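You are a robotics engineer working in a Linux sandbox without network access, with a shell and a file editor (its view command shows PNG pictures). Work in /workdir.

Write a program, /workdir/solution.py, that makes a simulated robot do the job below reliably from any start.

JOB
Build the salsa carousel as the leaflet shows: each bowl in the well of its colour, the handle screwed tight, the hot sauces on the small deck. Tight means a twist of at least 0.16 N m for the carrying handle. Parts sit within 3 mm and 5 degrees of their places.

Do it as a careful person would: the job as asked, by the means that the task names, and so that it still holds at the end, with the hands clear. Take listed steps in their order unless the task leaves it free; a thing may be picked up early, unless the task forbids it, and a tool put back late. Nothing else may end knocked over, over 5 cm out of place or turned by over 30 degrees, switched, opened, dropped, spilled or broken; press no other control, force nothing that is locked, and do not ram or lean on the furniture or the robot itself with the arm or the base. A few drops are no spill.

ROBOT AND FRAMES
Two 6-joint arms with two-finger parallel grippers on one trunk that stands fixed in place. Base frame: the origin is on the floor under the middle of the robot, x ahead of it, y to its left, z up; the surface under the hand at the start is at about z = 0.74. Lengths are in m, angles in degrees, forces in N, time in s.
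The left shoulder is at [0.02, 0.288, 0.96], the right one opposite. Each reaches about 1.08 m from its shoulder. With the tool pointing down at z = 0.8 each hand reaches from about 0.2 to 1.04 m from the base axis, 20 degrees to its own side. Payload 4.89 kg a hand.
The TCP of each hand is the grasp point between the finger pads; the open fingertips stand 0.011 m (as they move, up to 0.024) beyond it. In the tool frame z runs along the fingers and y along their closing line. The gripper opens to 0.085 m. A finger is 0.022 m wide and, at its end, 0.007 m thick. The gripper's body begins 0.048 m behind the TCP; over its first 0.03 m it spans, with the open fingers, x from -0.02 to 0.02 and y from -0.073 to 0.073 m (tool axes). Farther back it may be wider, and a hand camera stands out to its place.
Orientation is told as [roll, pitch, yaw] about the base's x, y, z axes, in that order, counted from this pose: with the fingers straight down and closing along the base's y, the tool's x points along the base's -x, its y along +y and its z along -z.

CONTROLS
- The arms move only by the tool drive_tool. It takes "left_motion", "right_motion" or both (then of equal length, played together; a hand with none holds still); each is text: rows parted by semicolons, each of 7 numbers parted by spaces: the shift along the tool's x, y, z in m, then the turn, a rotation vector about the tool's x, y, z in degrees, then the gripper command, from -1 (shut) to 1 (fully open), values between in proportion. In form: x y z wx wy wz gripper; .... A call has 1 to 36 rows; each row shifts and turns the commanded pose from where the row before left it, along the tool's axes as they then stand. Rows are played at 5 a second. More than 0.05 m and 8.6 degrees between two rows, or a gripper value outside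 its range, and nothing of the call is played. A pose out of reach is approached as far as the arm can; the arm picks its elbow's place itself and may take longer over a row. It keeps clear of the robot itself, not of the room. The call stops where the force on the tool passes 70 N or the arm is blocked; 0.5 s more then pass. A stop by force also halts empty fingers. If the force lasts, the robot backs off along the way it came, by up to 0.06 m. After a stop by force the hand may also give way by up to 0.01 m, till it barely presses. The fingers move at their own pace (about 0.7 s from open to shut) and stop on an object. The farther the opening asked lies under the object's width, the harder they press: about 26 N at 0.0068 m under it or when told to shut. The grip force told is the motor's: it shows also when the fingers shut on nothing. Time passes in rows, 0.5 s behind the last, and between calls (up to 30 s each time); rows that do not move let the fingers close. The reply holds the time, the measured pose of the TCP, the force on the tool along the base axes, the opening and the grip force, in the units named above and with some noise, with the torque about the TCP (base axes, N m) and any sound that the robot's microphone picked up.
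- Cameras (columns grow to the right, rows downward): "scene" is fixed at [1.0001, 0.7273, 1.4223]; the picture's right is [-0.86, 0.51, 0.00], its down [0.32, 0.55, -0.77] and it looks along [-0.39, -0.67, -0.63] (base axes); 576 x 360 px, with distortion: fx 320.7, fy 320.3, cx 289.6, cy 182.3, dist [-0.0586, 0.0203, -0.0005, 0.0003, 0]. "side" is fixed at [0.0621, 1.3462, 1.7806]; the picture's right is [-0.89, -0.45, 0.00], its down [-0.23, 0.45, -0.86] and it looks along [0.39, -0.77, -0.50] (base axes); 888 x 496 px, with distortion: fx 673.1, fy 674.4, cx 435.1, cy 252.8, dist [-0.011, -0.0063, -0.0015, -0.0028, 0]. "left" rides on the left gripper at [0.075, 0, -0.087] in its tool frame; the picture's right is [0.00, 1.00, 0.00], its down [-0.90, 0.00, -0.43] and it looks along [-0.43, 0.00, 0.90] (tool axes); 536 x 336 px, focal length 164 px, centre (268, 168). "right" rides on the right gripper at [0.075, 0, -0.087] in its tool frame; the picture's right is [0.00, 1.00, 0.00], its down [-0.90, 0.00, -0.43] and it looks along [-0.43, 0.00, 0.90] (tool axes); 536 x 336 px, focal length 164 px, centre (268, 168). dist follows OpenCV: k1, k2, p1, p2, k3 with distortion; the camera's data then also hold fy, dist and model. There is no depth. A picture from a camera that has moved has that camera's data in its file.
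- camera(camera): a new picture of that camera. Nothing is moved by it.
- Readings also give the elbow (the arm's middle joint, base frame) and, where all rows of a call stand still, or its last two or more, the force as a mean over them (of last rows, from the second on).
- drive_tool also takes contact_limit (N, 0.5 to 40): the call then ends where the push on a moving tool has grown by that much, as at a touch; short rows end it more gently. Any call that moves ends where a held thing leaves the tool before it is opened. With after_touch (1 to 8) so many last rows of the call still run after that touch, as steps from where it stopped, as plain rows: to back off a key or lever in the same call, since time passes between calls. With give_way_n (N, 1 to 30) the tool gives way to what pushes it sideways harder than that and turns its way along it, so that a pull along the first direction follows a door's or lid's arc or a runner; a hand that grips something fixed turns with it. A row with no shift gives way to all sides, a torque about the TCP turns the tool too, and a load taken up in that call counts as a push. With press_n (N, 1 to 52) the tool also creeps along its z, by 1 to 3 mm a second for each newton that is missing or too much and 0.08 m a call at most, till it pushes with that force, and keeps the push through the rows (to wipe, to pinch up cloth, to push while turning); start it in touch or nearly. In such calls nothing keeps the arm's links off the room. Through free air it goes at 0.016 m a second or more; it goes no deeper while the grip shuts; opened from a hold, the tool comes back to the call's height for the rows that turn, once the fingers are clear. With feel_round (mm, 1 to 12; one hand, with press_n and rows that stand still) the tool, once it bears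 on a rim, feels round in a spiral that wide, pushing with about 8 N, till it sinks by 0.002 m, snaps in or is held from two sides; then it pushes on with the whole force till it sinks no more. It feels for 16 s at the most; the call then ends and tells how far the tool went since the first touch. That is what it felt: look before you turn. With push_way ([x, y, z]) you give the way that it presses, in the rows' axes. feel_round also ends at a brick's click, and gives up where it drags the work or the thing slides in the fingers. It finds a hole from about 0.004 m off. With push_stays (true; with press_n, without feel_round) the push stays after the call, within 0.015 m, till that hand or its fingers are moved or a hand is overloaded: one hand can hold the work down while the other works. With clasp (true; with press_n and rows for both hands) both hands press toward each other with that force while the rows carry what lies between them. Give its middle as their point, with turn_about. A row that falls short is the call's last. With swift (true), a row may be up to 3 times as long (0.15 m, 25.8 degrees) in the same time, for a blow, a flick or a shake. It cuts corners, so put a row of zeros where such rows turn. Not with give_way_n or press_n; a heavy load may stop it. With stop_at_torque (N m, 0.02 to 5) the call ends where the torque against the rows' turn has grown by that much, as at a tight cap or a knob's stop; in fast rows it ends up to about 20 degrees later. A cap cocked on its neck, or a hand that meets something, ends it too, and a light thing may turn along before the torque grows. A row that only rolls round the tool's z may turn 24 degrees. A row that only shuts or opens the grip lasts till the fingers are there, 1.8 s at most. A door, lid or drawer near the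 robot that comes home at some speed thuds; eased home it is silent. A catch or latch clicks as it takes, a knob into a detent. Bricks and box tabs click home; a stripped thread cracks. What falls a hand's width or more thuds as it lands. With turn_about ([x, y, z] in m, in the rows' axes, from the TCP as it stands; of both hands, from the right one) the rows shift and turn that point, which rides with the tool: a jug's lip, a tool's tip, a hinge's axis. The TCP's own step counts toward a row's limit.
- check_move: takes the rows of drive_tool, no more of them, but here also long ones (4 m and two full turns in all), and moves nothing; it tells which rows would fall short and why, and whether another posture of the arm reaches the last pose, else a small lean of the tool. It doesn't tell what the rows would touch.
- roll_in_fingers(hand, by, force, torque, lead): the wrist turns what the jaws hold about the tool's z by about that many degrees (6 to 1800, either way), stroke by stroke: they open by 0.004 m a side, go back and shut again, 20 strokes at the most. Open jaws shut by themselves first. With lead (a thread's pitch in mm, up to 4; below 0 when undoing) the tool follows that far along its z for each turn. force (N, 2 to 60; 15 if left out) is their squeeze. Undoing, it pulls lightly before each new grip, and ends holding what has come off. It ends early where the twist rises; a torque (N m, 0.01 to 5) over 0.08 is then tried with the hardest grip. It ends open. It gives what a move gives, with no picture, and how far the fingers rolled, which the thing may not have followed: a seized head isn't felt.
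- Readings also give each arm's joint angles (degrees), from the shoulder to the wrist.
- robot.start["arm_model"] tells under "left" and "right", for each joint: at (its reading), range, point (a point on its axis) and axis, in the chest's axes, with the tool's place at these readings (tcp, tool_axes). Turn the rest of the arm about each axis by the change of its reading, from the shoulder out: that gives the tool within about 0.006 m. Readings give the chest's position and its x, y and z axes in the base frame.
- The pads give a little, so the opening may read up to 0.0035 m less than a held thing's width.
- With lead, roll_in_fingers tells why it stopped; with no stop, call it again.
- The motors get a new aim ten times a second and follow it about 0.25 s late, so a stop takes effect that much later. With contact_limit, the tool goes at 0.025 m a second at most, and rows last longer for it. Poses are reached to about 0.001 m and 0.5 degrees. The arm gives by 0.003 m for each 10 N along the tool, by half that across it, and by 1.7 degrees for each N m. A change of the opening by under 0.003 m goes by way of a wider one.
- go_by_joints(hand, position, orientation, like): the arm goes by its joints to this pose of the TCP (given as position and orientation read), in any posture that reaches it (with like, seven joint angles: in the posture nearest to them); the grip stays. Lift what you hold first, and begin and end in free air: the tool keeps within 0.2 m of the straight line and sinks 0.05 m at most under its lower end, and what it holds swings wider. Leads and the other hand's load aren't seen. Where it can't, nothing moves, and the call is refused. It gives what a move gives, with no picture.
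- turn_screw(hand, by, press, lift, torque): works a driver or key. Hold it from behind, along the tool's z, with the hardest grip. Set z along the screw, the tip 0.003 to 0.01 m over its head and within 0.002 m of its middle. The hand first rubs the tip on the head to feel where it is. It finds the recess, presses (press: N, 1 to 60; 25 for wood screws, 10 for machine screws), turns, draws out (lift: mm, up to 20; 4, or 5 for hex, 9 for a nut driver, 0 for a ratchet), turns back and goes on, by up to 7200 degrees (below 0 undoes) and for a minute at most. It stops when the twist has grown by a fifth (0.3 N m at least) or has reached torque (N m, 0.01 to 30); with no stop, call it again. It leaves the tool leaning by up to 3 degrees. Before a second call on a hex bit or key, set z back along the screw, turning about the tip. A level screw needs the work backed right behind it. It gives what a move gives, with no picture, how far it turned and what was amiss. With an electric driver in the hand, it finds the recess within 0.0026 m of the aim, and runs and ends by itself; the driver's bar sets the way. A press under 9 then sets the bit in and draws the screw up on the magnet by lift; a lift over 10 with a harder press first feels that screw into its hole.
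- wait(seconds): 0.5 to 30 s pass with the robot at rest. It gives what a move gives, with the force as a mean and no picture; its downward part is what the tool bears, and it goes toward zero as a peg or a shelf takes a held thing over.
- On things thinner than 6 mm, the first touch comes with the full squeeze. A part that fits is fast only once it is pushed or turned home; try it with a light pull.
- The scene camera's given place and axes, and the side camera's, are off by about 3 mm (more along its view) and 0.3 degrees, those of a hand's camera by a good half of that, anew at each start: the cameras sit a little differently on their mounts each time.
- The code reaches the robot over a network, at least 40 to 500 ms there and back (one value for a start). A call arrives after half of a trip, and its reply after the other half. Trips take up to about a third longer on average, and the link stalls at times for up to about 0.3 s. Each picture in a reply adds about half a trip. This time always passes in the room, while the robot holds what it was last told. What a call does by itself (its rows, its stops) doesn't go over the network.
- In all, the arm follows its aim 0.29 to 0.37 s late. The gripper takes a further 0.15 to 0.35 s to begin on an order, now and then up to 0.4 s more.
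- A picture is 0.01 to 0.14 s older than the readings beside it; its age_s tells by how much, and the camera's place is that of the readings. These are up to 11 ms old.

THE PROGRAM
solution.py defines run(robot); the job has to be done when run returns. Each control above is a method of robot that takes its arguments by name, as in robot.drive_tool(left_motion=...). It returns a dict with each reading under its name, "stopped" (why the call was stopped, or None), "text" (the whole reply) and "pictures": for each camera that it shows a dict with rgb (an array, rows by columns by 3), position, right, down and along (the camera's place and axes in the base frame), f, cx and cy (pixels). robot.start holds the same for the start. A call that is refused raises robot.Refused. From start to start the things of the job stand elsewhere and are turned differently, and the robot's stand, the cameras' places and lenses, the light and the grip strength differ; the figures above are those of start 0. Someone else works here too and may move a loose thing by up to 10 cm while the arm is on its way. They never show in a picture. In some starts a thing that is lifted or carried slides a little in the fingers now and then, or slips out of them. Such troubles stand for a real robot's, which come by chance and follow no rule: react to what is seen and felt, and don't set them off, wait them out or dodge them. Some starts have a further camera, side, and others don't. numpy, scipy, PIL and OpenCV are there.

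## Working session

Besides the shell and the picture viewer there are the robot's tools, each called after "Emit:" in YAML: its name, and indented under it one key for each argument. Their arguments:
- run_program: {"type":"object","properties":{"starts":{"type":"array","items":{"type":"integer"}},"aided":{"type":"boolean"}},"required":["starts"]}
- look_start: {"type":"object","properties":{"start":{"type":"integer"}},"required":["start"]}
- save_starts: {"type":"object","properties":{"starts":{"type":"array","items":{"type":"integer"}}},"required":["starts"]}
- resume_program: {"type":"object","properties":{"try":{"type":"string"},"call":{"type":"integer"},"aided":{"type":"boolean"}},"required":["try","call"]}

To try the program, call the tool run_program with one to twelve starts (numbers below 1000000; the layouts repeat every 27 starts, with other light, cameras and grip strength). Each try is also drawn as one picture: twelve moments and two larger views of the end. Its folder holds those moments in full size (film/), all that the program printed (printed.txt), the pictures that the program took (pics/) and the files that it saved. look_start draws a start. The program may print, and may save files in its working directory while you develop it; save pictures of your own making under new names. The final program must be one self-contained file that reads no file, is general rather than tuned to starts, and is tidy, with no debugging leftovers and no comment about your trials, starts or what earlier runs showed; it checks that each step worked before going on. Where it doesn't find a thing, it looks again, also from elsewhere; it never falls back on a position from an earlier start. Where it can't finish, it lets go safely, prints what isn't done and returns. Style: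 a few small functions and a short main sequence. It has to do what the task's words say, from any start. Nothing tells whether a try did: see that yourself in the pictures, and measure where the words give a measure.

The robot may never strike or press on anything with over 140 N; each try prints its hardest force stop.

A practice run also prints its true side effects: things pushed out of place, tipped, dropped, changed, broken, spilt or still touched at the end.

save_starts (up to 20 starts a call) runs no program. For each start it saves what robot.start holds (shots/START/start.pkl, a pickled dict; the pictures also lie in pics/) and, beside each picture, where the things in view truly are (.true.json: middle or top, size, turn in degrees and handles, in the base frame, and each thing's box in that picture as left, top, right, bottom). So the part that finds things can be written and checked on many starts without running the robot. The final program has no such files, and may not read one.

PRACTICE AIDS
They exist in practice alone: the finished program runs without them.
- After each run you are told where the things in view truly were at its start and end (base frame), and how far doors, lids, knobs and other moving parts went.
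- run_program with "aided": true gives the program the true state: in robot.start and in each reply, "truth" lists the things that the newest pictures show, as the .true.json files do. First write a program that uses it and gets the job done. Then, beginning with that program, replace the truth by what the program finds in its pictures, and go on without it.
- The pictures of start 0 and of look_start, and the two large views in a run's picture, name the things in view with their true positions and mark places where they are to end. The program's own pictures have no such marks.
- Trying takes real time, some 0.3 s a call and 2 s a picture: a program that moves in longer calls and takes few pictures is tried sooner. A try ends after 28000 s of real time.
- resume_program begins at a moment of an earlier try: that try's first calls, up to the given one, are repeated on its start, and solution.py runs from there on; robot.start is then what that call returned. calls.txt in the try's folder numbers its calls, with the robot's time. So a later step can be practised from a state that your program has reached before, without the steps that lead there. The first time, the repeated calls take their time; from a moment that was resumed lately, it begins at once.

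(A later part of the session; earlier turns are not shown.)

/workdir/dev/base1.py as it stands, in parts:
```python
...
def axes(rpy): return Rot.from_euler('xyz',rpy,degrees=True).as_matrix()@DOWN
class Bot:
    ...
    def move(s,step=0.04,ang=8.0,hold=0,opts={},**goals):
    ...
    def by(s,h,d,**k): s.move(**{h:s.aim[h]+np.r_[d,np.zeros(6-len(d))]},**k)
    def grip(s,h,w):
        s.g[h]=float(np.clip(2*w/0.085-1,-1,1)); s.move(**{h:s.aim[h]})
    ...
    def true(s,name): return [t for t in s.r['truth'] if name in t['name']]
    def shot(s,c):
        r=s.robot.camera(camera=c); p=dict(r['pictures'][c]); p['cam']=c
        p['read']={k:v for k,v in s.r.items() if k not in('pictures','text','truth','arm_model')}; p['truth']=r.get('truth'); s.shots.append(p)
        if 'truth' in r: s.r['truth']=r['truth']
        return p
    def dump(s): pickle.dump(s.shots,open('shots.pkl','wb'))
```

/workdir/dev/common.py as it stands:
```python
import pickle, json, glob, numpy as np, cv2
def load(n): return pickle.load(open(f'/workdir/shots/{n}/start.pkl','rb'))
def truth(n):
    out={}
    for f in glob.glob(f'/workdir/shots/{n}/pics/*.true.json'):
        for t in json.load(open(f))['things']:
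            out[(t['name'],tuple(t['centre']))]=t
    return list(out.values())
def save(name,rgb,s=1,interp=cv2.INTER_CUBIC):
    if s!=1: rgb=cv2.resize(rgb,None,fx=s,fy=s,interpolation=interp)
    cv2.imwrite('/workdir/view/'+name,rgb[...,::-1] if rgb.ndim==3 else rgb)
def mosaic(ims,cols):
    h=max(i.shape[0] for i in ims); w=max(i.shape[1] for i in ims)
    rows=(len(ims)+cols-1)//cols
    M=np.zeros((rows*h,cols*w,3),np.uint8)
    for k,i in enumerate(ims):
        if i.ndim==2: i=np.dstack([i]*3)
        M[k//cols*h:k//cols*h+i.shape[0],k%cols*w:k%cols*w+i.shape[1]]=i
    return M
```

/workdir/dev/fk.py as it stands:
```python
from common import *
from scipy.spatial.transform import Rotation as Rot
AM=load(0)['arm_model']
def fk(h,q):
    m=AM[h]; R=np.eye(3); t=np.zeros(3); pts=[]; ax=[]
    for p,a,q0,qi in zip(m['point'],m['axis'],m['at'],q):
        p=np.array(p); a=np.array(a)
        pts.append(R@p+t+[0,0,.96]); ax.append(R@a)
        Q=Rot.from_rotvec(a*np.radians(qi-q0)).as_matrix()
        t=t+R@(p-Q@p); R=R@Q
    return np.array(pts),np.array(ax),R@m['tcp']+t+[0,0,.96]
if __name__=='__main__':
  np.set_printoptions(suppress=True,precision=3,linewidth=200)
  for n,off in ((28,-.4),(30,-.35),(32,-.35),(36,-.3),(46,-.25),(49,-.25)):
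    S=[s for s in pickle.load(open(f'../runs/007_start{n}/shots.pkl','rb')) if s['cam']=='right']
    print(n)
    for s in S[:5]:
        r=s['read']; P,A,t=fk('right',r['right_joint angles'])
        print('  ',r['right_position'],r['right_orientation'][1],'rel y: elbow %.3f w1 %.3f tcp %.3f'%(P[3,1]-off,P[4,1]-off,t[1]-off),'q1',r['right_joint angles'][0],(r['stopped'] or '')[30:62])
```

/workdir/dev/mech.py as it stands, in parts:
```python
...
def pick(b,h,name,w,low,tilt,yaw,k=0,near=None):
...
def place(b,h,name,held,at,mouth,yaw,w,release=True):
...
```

```bash
cd /workdir; tail -2 runs/010*/calls.txt; cat dev/base1.py dev/mech.py - > solution.py <<'E'
def run(robot):
    b=Bot(robot); R,L='right','left'; b.quiet=True
    LP=[0.42,0.48,1.1,0,0,0]; RP=[0.40,-0.3,1.12,0,0,0]
    def st():
        b.shot('scene'); return [(t['yaw']) for t in b.r['truth'] if t['name'] in('carousel foot','large deck','small deck','carrying handle')]
    print(b.r['right_joint angles'], b.r['right_orientation'])
    b.grip(R,0)
    for i in range(8):
        b.by(R,[0,0,0,0,0,-4],ang=2,hold=2); T=[b.r['right_ft_torque'][2]]+[robot.wait(seconds=0.5)['right_ft_torque'][2] for k in range(2)]
        print(b.r['right_orientation'][2],T,st(),[l for l in b.r['text'].split('\n') if 'sound' in l or 'heard' in l])
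    b.grip(R,0.06); b.by(R,[0,0,0.08]); b.move(right=RP)
    def well(deck,r,a,z):
        def f():
            t=b.true(deck)[0]; A=np.radians(t['yaw']+a); return np.r_[t['centre'][:2]+r*np.array([np.cos(A),np.sin(A)]),0.74+z]
        return f
    try:
        y=b.true('small')[0]['yaw']
        place(b,L,'bottle',pick(b,L,'bottle',0.03,0.032,30,-45),well('small',0.043,270,0.124),0.874,y+270-180,0.03)
    finally: b.dump()
E
```

```text
190 452.2 s roll_in_fingers
191 452.4 s camera
```

Emit:
resume_program:
  try: "010_start11"
  call: 193
  aided: true

```text
refused: call: 1 to 191 in that try
```

Emit:
resume_program:
  try: "010_start11"
  call: 190
  aided: true

```text
start 11: the program ran to its end; ended at 526 s after 62 calls; force stops 0; side effects: none; picture: runs/011_start11/film.png
truly, at the start (base frame, m): carousel foot middle [0.643, 0.077, 0.823], turned 38.0 degrees; bearing ring middle [0.747, -0.323, 0.755], turned 177.0 degrees; large deck middle [0.706, 0.353, 0.768], turned -2.0 degrees; spacer tube middle [0.795, -0.416, 0.765], turned -8.0 degrees; small deck middle [0.717, -0.139, 0.767], turned -156.0 degrees; red salsa bowl middle [0.481, -0.013, 0.758], turned -172.0 degrees; green salsa bowl middle [0.577, -0.444, 0.758], turned -164.0 degrees; yellow salsa bowl middle [0.569, -0.11, 0.768], turned -82.0 degrees; blue salsa bowl middle [0.473, -0.181, 0.763], turned -57.0 degrees; hot sauce bottle middle [0.54, 0.271, 0.798], turned 108.0 degrees; hot sauce bottle middle [0.494, 0.403, 0.798], turned -129.0 degrees; hot sauce bottle middle [0.463, 0.103, 0.788], turned 75.0 degrees; carrying handle middle [0.479, -0.346, 0.788], turned 82.0 degrees; bowl board middle [0.663, -0.25, 0.75], turned -90.0 degrees
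truly, at the end (base frame, m): large deck middle [0.643, 0.078, 0.792], turned -32.0 degrees; small deck middle [0.643, 0.077, 0.877], turned -158.0 degrees; red salsa bowl middle [0.481, -0.013, 0.758], turned -172.0 degrees; green salsa bowl middle [0.661, 0.002, 0.8], turned -65.0 degrees; yellow salsa bowl middle [0.719, 0.095, 0.8], turned 8.0 degrees; blue salsa bowl middle [0.473, -0.181, 0.763], turned -57.0 degrees; hot sauce bottle middle [0.626, 0.118, 0.912], turned 86.0 degrees; hot sauce bottle middle [0.494, 0.403, 0.798], turned -129.0 degrees; hot sauce bottle middle [0.463, 0.103, 0.788], turned 75.0 degrees; carrying handle middle [0.643, 0.077, 0.943], turned -179.0 degrees; deck board middle [0.656, 0.355, 0.745], turned -92.0 degrees; carousel leaflet middle [0.955, 0.099, 0.873], turned -89.0 degrees
[30.8, 39.6, 0.0, 58.1, 96.7, 91.1, 45.0] [-1.4, -0.1, -14.2]
-17.2 [0.62, 0.6, 0.52] [-31.0, -157.0, -178.0] []
-21.6 [0.49, 0.38, 0.5] [-31.0, -157.0, -179.0] []
-25.5 [0.43, 0.4, 0.34] [-32.0, -157.0, -179.0] []
-29.8 [0.31, 0.29, 0.24] [-32.0, -157.0, -179.0] []
-33.8 [0.16, 0.09, 0.1] [-32.0, -157.0, -179.0] []
-38.0 [0.26, 0.22, 0.17] [-32.0, -157.0, -179.0] []
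-42.0 [0.26, 0.19, 0.24] [-32.0, -157.0, -179.0] []
-45.5 [0.49, 0.48, 0.51] [-32.0, -157.0, -179.0] []
PICK bottle
l t=502.0 [0.5362, 0.2747, 0.8084] err [0.7, 0.8, -0.7, 0.0, 0.0, 0.0] F [0.9, -0.5, -0.2] T [0.0, -0.02, 0.01] w 0.056 0.0 
l t=504.0 [0.5358, 0.2745, 0.8084] err [0.3, 0.6, -0.7, 0.0, 0.0, 0.0] F [-0.16, -0.11, -0.09] T [-0.01, 0.06, 0.01] w 0.0302 29.6 
l t=506.5 [0.5365, 0.2741, 0.8383] err [1.0, 0.2, -0.8, 0.0, 0.0, 0.0] F [-0.19, -0.12, -0.64] T [0.0, 0.02, -0.02] w 0.0302 30.1 
   TRUE [([0.54, 0.27, 0.828], 0, [0.78, 0.876], 108.0), ([0.494, 0.403, 0.798], 0, [0.75, 0.846], -129.0), ([0.463, 0.103, 0.788], 0, [0.74, 0.836], 75.0)]
   TRUE [([0.626, 0.118, 0.927], 0, [0.879, 0.975], 86.0), ([0.494, 0.403, 0.798], 0, [0.75, 0.846], -129.0), ([0.463, 0.103, 0.788], 0, [0.74, 0.836], 75.0)]
   want [0.62619856 0.11758171 0.864     ]
  stopped: stopped in row 5 (left hand): the force on the tool changed by as much
l t=519.7 [0.6242, 0.122, 0.9227] err [0.6, -0.9, 5.6, -0.2, 0.1, 0.0] F [0.5, -0.2, 0.8] T [-0.02, -0.02, -0.01] w 0.0302 29.8 
l t=521.3 [0.6242, 0.122, 0.9227] err [0.0, 0.0, 0.0, 0.0, 0.0, 0.0] F [0.05, -0.43, 0.15] T [0.01, -0.01, -0.01] w 0.0302 29.7 
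   TRUE [([0.626, 0.117, 0.912], 0, [0.864, 0.961], 86.0), ([0.494, 0.403, 0.798], 0, [0.75, 0.846], -129.0), ([0.463, 0.103, 0.788], 0, [0.74, 0.836], 75.0)]
   TRUE [([0.626, 0.118, 0.912], 2, [0.863, 0.96], 86.0), ([0.494, 0.403, 0.798], 0, [0.75, 0.846], -129.0), ([0.463, 0.103, 0.788], 0, [0.74, 0.836], 75.0)]
```

```bash
cd /workdir; mkdir -p src
cat > src/10_shapes.py <<'E'
"""Builds the salsa carousel in the leaflet's order.

Every part is a solid of revolution. Its outline serves to find it in the hand cameras' pictures,
to measure how it lies in the fingers, and to keep the arms clear of it.
"""
import itertools
from dataclasses import dataclass, field, replace
from functools import cached_property, lru_cache

import cv2
import numpy as np
from scipy.optimize import least_squares
from scipy.spatial.transform import Rotation

MM = 0.001
TABLE = 0.74
BOARD = 0.01
UP = np.array([0.0, 0.0, 1.0])
FINGERS_DOWN = np.diag([-1.0, 1.0, -1.0])


class Trouble(Exception):
    """A step did not work."""


# ---------------------------------------------------------------- poses

def frame(position=(0, 0, 0), axes=np.eye(3)):
    pose = np.eye(4)
    pose[:3, :3], pose[:3, 3] = axes, position
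    return pose


def turn(order, degrees):
    return Rotation.from_euler(order, degrees, degrees=True).as_matrix()


def outward(pose, points):
    return np.asarray(points) @ pose[:3, :3].T + pose[:3, 3]


def inward(pose, points):
    return (np.asarray(points) - pose[:3, 3]) @ pose[:3, :3]


def shifted(pose, step):
    return frame(pose[:3, 3] + step, pose[:3, :3])


def length(vectors):
    return np.linalg.norm(vectors, axis=-1)


def unit(vectors):
    return vectors / np.maximum(length(vectors), 1e-9)[..., None]


def compass(degrees):
    angle = np.radians(degrees)
    return np.stack([np.cos(angle), np.sin(angle), 0 * angle], -1)


def bearing(vector):
    return np.degrees(np.arctan2(vector[1], vector[0]))


def lean(pose):
    return np.degrees(np.arccos(np.clip(pose[2, 2], -1, 1)))


def wrapped(degrees):
    return (degrees + 180) % 360 - 180


# ---------------------------------------------------------------- the parts

@dataclass(eq=False)
class Kind:
    """A kind of part; all its measures are in mm."""
    name: str
    outline: list                               # (radius, height), from the underside out, up and in again
    colours: list                               # (colour, from height, to height)
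    grips: list                                 # (width, height of the fingers' lowest corner)
    stripes: list = field(default_factory=list)  # (radius, height) of printed borders
    wells: dict = field(default_factory=dict)   # name: bearing
    well_circle: float = 0
    well_outline: list = field(default_factory=list)

    @cached_property
    def radius(self):
        return max(r for r, _ in self.outline) * MM

    @cached_property
    def height(self):
        return max(z for _, z in self.outline) * MM

    @cached_property
    def distances(self):
        """Signed distance from the outline, on a half-millimetre grid with a border of 20 mm."""
        solid = np.zeros((int(self.height * 2000) + 81, int(self.radius * 2000) + 41), np.uint8)
        cv2.fillPoly(solid, [np.int32(np.array(self.outline) * 2 + (0, 40))], 1)
        outside, inside = (cv2.distanceTransform(s, cv2.DIST_L2, 5) for s in (1 - solid, solid))
        return (outside - np.maximum(inside - 1, 0)) / 2000

    def seat(self, well):
        return (compass(self.wells[well]) * self.well_circle + UP * self.well_outline[-1][1]) * MM


def bowl(colour):
    return Kind(f"{colour} bowl", [(0, 0), (19, 0), (20, 6), (26.5, 20), (29, 36), (27, 36), (24.5, 21),
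                                   (17, 6), (0, 4)], [(colour, 8, 34)], [(57, 16)])


FOOT = Kind("foot", [(0, 0), (80, 0), (80, 24), (4.7, 24), (4.7, 152), (3.8, 153), (3.8, 167), (0, 167)],
            [("slate", 24, 24)], [(9.4, 110)])
RING = Kind("bearing ring", [(5.5, 0), (25, 0), (25, 10), (5.5, 10), (5.5, 0)], [("white", 10, 10)], [(50, 2)])
LARGE_DECK = Kind("large deck", [(5.5, 0), (110, 0), (110, 14), (20, 14), (20, 36), (5.5, 36), (5.5, 0)],
                  [("wood", 14, 14)], [(40, 16)], [], {"yellow": 45, "blue": 135, "red": 225, "green": 315},
                  78, [(30, 14), (22, 14), (22, 8), (0, 8)])
BOWLS = {colour: bowl(colour) for colour in ("blue", "yellow", "green", "red")}
SPACER = Kind("spacer tube", [(5.5, 0), (12, 0), (12, 50), (5.5, 50), (5.5, 0)], [("black", 5, 45)], [(24, 22)])
SMALL_DECK = Kind("small deck", [(5.5, 0), (65, 0), (65, 14), (12.5, 14), (12.5, 34), (5.5, 34), (5.5, 0)],
                  [("wood", 14, 14)], [(25, 16.5)], [], {"first": 30, "second": 150, "third": 270},
                  43, [(20, 14), (16, 14), (16, 4), (0, 4)])
HANDLE = Kind("carrying handle", [(0, 0), (11.5, 0), (11.5, 18), (8.5, 25), (8.5, 66), (15.7, 74), (15.7, 91),
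                                  (11, 97), (0, 97)], [("brown", 5, 92)], [(31.5, 68)])
BOTTLE = Kind("hot sauce", [(0, 0), (14.5, 0), (15, 16), (14.8, 54), (12.5, 63), (6.2, 73), (6.2, 84), (8, 84),
                            (8, 96), (0, 96)], [("red", 6, 10), ("red", 56, 76), ("green", 88, 94)], [(30, 30)],
              [(15, 16), (15, 21), (15, 47), (15, 52)])


@dataclass(eq=False)
class Part:
    """A part and its pose: the origin lies in the middle of its underside, z runs along its axis."""
    kind: Kind
    pose: np.ndarray = None
    built_in: bool = False

    @property
    def base(self):
        return self.pose[:3, 3]

    @property
    def middle(self):
        return outward(self.pose, UP * self.kind.height / 2)

    def distance(self, points):
        local, grid = inward(self.pose, points), self.kind.distances
        row, column = local[..., 2] * 2000 + 40.5, np.hypot(local[..., 0], local[..., 1]) * 2000 + 0.5
        near_row, near_column = np.clip(row, 0, grid.shape[0] - 1), np.minimum(column, grid.shape[1] - 1)
        beyond = np.hypot(row - near_row, column - near_column) / 2000
        return grid[near_row.astype(int), near_column.astype(int)] + beyond


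def circle(radius, height):
    """Points on a circle round z, with their radial directions and their tangents."""
    radial = compass(np.linspace(0, 360, int(np.clip(radius / MM * 1.3, 12, 48)), endpoint=False))
    return radial * radius + UP * height, radial, np.cross(UP, radial)


def revolved_edges(outline, eye, stripes=()):
    """Yields (points, tangents) of the creases, stripes and silhouette that face the eye."""
    corners = np.array(outline) * MM
    ways = unit(np.diff(corners, axis=0))
    for (radius, height), before, after in zip(corners[1:], ways, ways[1:]):
        points, radial, tangents = circle(radius, height)
        one, other = (((radial * way[1] - UP * way[0]) * (eye - points)).sum(1) > 0 for way in (before, after))
        shown = one | other if before @ after < 0.4 else one ^ other
        yield points[shown], tangents[shown]
    for radius, height in np.reshape(stripes, (-1, 2)) * MM:
        points, radial, tangents = circle(radius, height)
        shown = (radial * unit(eye - points)).sum(1) > 0.3
        yield points[shown], tangents[shown]
    for start, end, way in zip(corners, corners[1:], ways):
        count = int(length(end - start) / 0.005 + 0.5)
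        if way[1] < 0.2 or not count:
            continue
        cosine = (start[0] + way[0] / way[1] * (eye[2] - start[1])) / max(length(eye[:2]), 1e-6)
        along = start + np.outer((np.arange(count) + 0.5) / count, end - start)
        for side in (-1, 1) if abs(cosine) < 0.95 else ():
            radial = compass(bearing(eye) + side * np.degrees(np.arccos(cosine)))
            yield along @ np.array([radial, UP]), np.tile(radial * way[0] + UP * way[1], (count, 1))


def edges(part, eye):
    """Points and tangents, in the part's frame, of the edges that it shows to an eye."""
    kind, eye = part.kind, inward(part.pose, eye)
    found = list(revolved_edges(kind.outline, eye, kind.stripes))
    for well in kind.wells:
        middle = kind.seat(well) * (1, 1, 0)
        for radius, height in kind.well_outline[0 if well in BOWLS else 1:2]:
            points, _, tangents = circle(radius * MM, height * MM)
            found.append((points + middle, tangents))
    return tuple(np.concatenate(column) for column in zip(*found))


def hidden(points, eye, parts):
    """Which of the points lie behind one of the parts, seen from the eye."""
    rays, blocked = unit(eye - points), np.zeros(len(points), bool)
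    for part in parts:
        offset = part.middle - points
        nearest = np.maximum((offset * rays).sum(1), 0)[:, None] * rays
        near = length(offset - nearest) < np.hypot(part.kind.radius, part.kind.height / 2)
        if near.any():
            steps = np.cumsum(np.linspace(1.2, 7, 45))[:, None, None] * MM
            blocked[near] |= (part.distance(points[near] + steps * rays[near]) < -0.7 * MM).any(0)
    return blocked


E
cat > src/20_body.py <<'E'
# ---------------------------------------------------------------- the robot's body

def fingertip(width):
    """How far the fingertips stand beyond the TCP at this opening."""
    return np.sqrt(0.05715 ** 2 - (width / 2 - 0.005) ** 2) - 0.0321


def beads(start, end, radius):
    """Balls (x, y, z, radius) that fill a rounded bar."""
    count = int(length(np.subtract(end, start)) / radius) + 2
    return np.c_[np.linspace(start, end, count), np.full(count, radius)]


@lru_cache(None)
def hand_balls(opening_mm):
    """The gripper with its camera as balls in the tool frame."""
    half, tip = opening_mm / 2, fingertip(opening_mm * MM) / MM
    knuckle = (55 + half / 5, -64 - half / 1.8)
    links = [((half + 3.7, tip - 3.5), (half + 3.7, tip - 35), 3.9, (-7.5, 0, 7.5)),
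             ((half + 7, tip - 22), (half + 8, tip - 45), 6.5, (-5, 5)),
             ((half + 8, tip - 43), (half + 25, tip - 51), 7, (-6, 6)),
             ((half + 8, tip - 45), (13, -77), 6.5, (-13, 0, 13)),
             ((half + 25, tip - 51), knuckle, 7, (-7, 7))]
    bars = [((x, side * a[0], a[1]), (x, side * b[0], b[1]), radius)
            for a, b, radius, across in links for x in across for side in (-1, 1)]
    bars += [((x, -14, -55), (x, 14, -55), 7) for x in (-12, 0, 12)]
    bars += [((0, -25, -78), (0, 25, -78), 22), ((0, 0, -103), (0, 0, -150), 38),
             ((40, 0, -125), (75, 0, -110), 14), ((82, -8, -101), (82, 8, -101), 19)]
    return np.concatenate([beads(*bar) for bar in bars]) * MM


def posture(side, position, axes):
    """For tool poses: the arm's links as balls, and whether the joints can take each pose."""
    inner = 1 if side == "right" else -1
    shoulder = np.array([0.06, -0.42 * inner, 0.96])
    wrist = position - 0.242 * axes[..., 2]
    out = wrist - shoulder
    swing = np.arctan2(out[..., 1], out[..., 0]) - inner * np.arcsin(np.minimum(0.127 / length(out[..., :2]), 1))
    across = compass(np.degrees(swing) + 90)
    ahead = unit(np.cross(axes[..., 2], across))
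    forearm_end = wrist - 0.1 * ahead - 0.127 * inner * across
    stretch = length(forearm_end - shoulder)
    roll = np.degrees(np.arctan2((ahead * axes[..., 1]).sum(-1), -(ahead * axes[..., 0]).sum(-1)))
    able = (stretch > 0.27) & (stretch < 0.803) & (abs(roll) < 165) & (abs((across * axes[..., 2]).sum(-1)) < 0.9)
    chord = unit(forearm_end - shoulder)
    elbow = (shoulder + chord * (stretch / 2 + 0.0135 / stretch)[..., None] + np.cross(chord, across)
             * np.sqrt(np.maximum(0.425 ** 2 - (stretch / 2 + 0.0135 / stretch) ** 2, 0))[..., None])
    bars = [(wrist + 0.07 * axes[..., 2], wrist - 0.02 * axes[..., 2], 4), (wrist, wrist - 0.12 * ahead, 4),
            (wrist - 0.1 * ahead, forearm_end - 0.025 * inner * across, 5), (forearm_end, elbow, 9)]
    centres = np.concatenate([np.linspace(a, b, count, axis=-2) for a, b, count in bars], -2)
    return np.concatenate([centres, np.full_like(centres[..., :1], 0.045)], -1), able, roll


E
cat > dev/t_body.py <<'E'
from common import *
exec(open('../src/10_shapes.py').read()+open('../src/20_body.py').read())
from fk import fk
from calib import axes
S=sum([pickle.load(open(f'../runs/{r}/shots.pkl','rb')) for r in ('008_start11','009_start11','011_start11','004_start1')],[])
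H=[s for s in S if s['cam'] in('left','right')]
for s in H[::12]:
    h=s['cam']; r=s['read']; A=turn('xyz',r[h+'_orientation'])@FINGERS_DOWN
    B,ok,roll=posture(h,np.array(r[h+'_position']),A); P,_,t=fk(h,r[h+'_joint angles'])
    print(h,ok,round(roll),r[h+'_joint angles'][6],np.round((B[13,:3]-P[4])*1000),np.round((B[-1,:3]-P[3])*1000))
def overlay(p,balls,scale=1):
    h,w=p['rgb'].shape[:2]; U,V=np.meshgrid(np.arange(w),np.arange(h)); d=unit(np.dstack([(U-p['cx']+.5)/p['f'],(V-p['cy']+.5)/p['f'],U*0+1.]))
    c=(balls[:,:3]-p['position'])@axes(p); m=np.zeros((h,w),bool)
    for q,r in zip(c,balls[:,3]):
        if length(q)>r*1.2: m|=d@unit(q)>np.sqrt(1-(r/length(q))**2)
    im=cv2.resize((255*(p['rgb']/255.)**.7).astype(np.uint8),None,fx=scale,fy=scale,interpolation=cv2.INTER_CUBIC)
    cs,_=cv2.findContours(cv2.resize(m.astype(np.uint8),None,fx=scale,fy=scale),cv2.RETR_LIST,cv2.CHAIN_APPROX_NONE); cv2.drawContours(im,cs,-1,(0,255,0),1)
    return im
held=[s for s in H if s['read'][s['cam']+'_grip_force']>5]
print(len(held))
ims=[overlay(s,hand_balls(round(s['read'][s['cam']+'_width']*1000))[:-8]) for s in [H[0]]+held[1::3]]
save('a.png',mosaic(ims,3))
ims=[]
for n,h in((21,'left'),(4,'left'),(19,'left'),(0,'left')):
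    r=load(n); p=r['pictures']['side']; T=frame(r[h+'_position'],FINGERS_DOWN); hb=hand_balls(85)
    B=np.r_[np.c_[outward(T,hb[:,:3]),hb[:,3]],posture(h,T[:3,3],T[:3,:3])[0]]
    q=(T[:3,3]+UP*.13-p['position'])@axes(p); u,v=(q[:2]/q[2]*p['f']+[p['cx'],p['cy']]).astype(int)*2
    ims.append(overlay(p,B,2)[max(0,v-240):v+240,u-200:u+200])
save('b.png',mosaic(ims,4))
E
cd dev; python3 t_body.py
```

```text
right True 8 7.0 [ 2. -1.  0.] [ 1. -5. -0.]
left True 11 -11.7 [2. 0. 0.] [ 2.  3. -1.]
right True -5 -6.0 [ 2. -0.  0.] [ 3. -4. -0.]
right True 13 12.1 [ 1. -0.  0.] [ 2. -4. -1.]
left True 51 -52.0 [ 2.  2. -1.] [2. 9. 1.]
right False -55 -57.8 [-1. -7. -2.] [ -7. -19.   8.]
32
```

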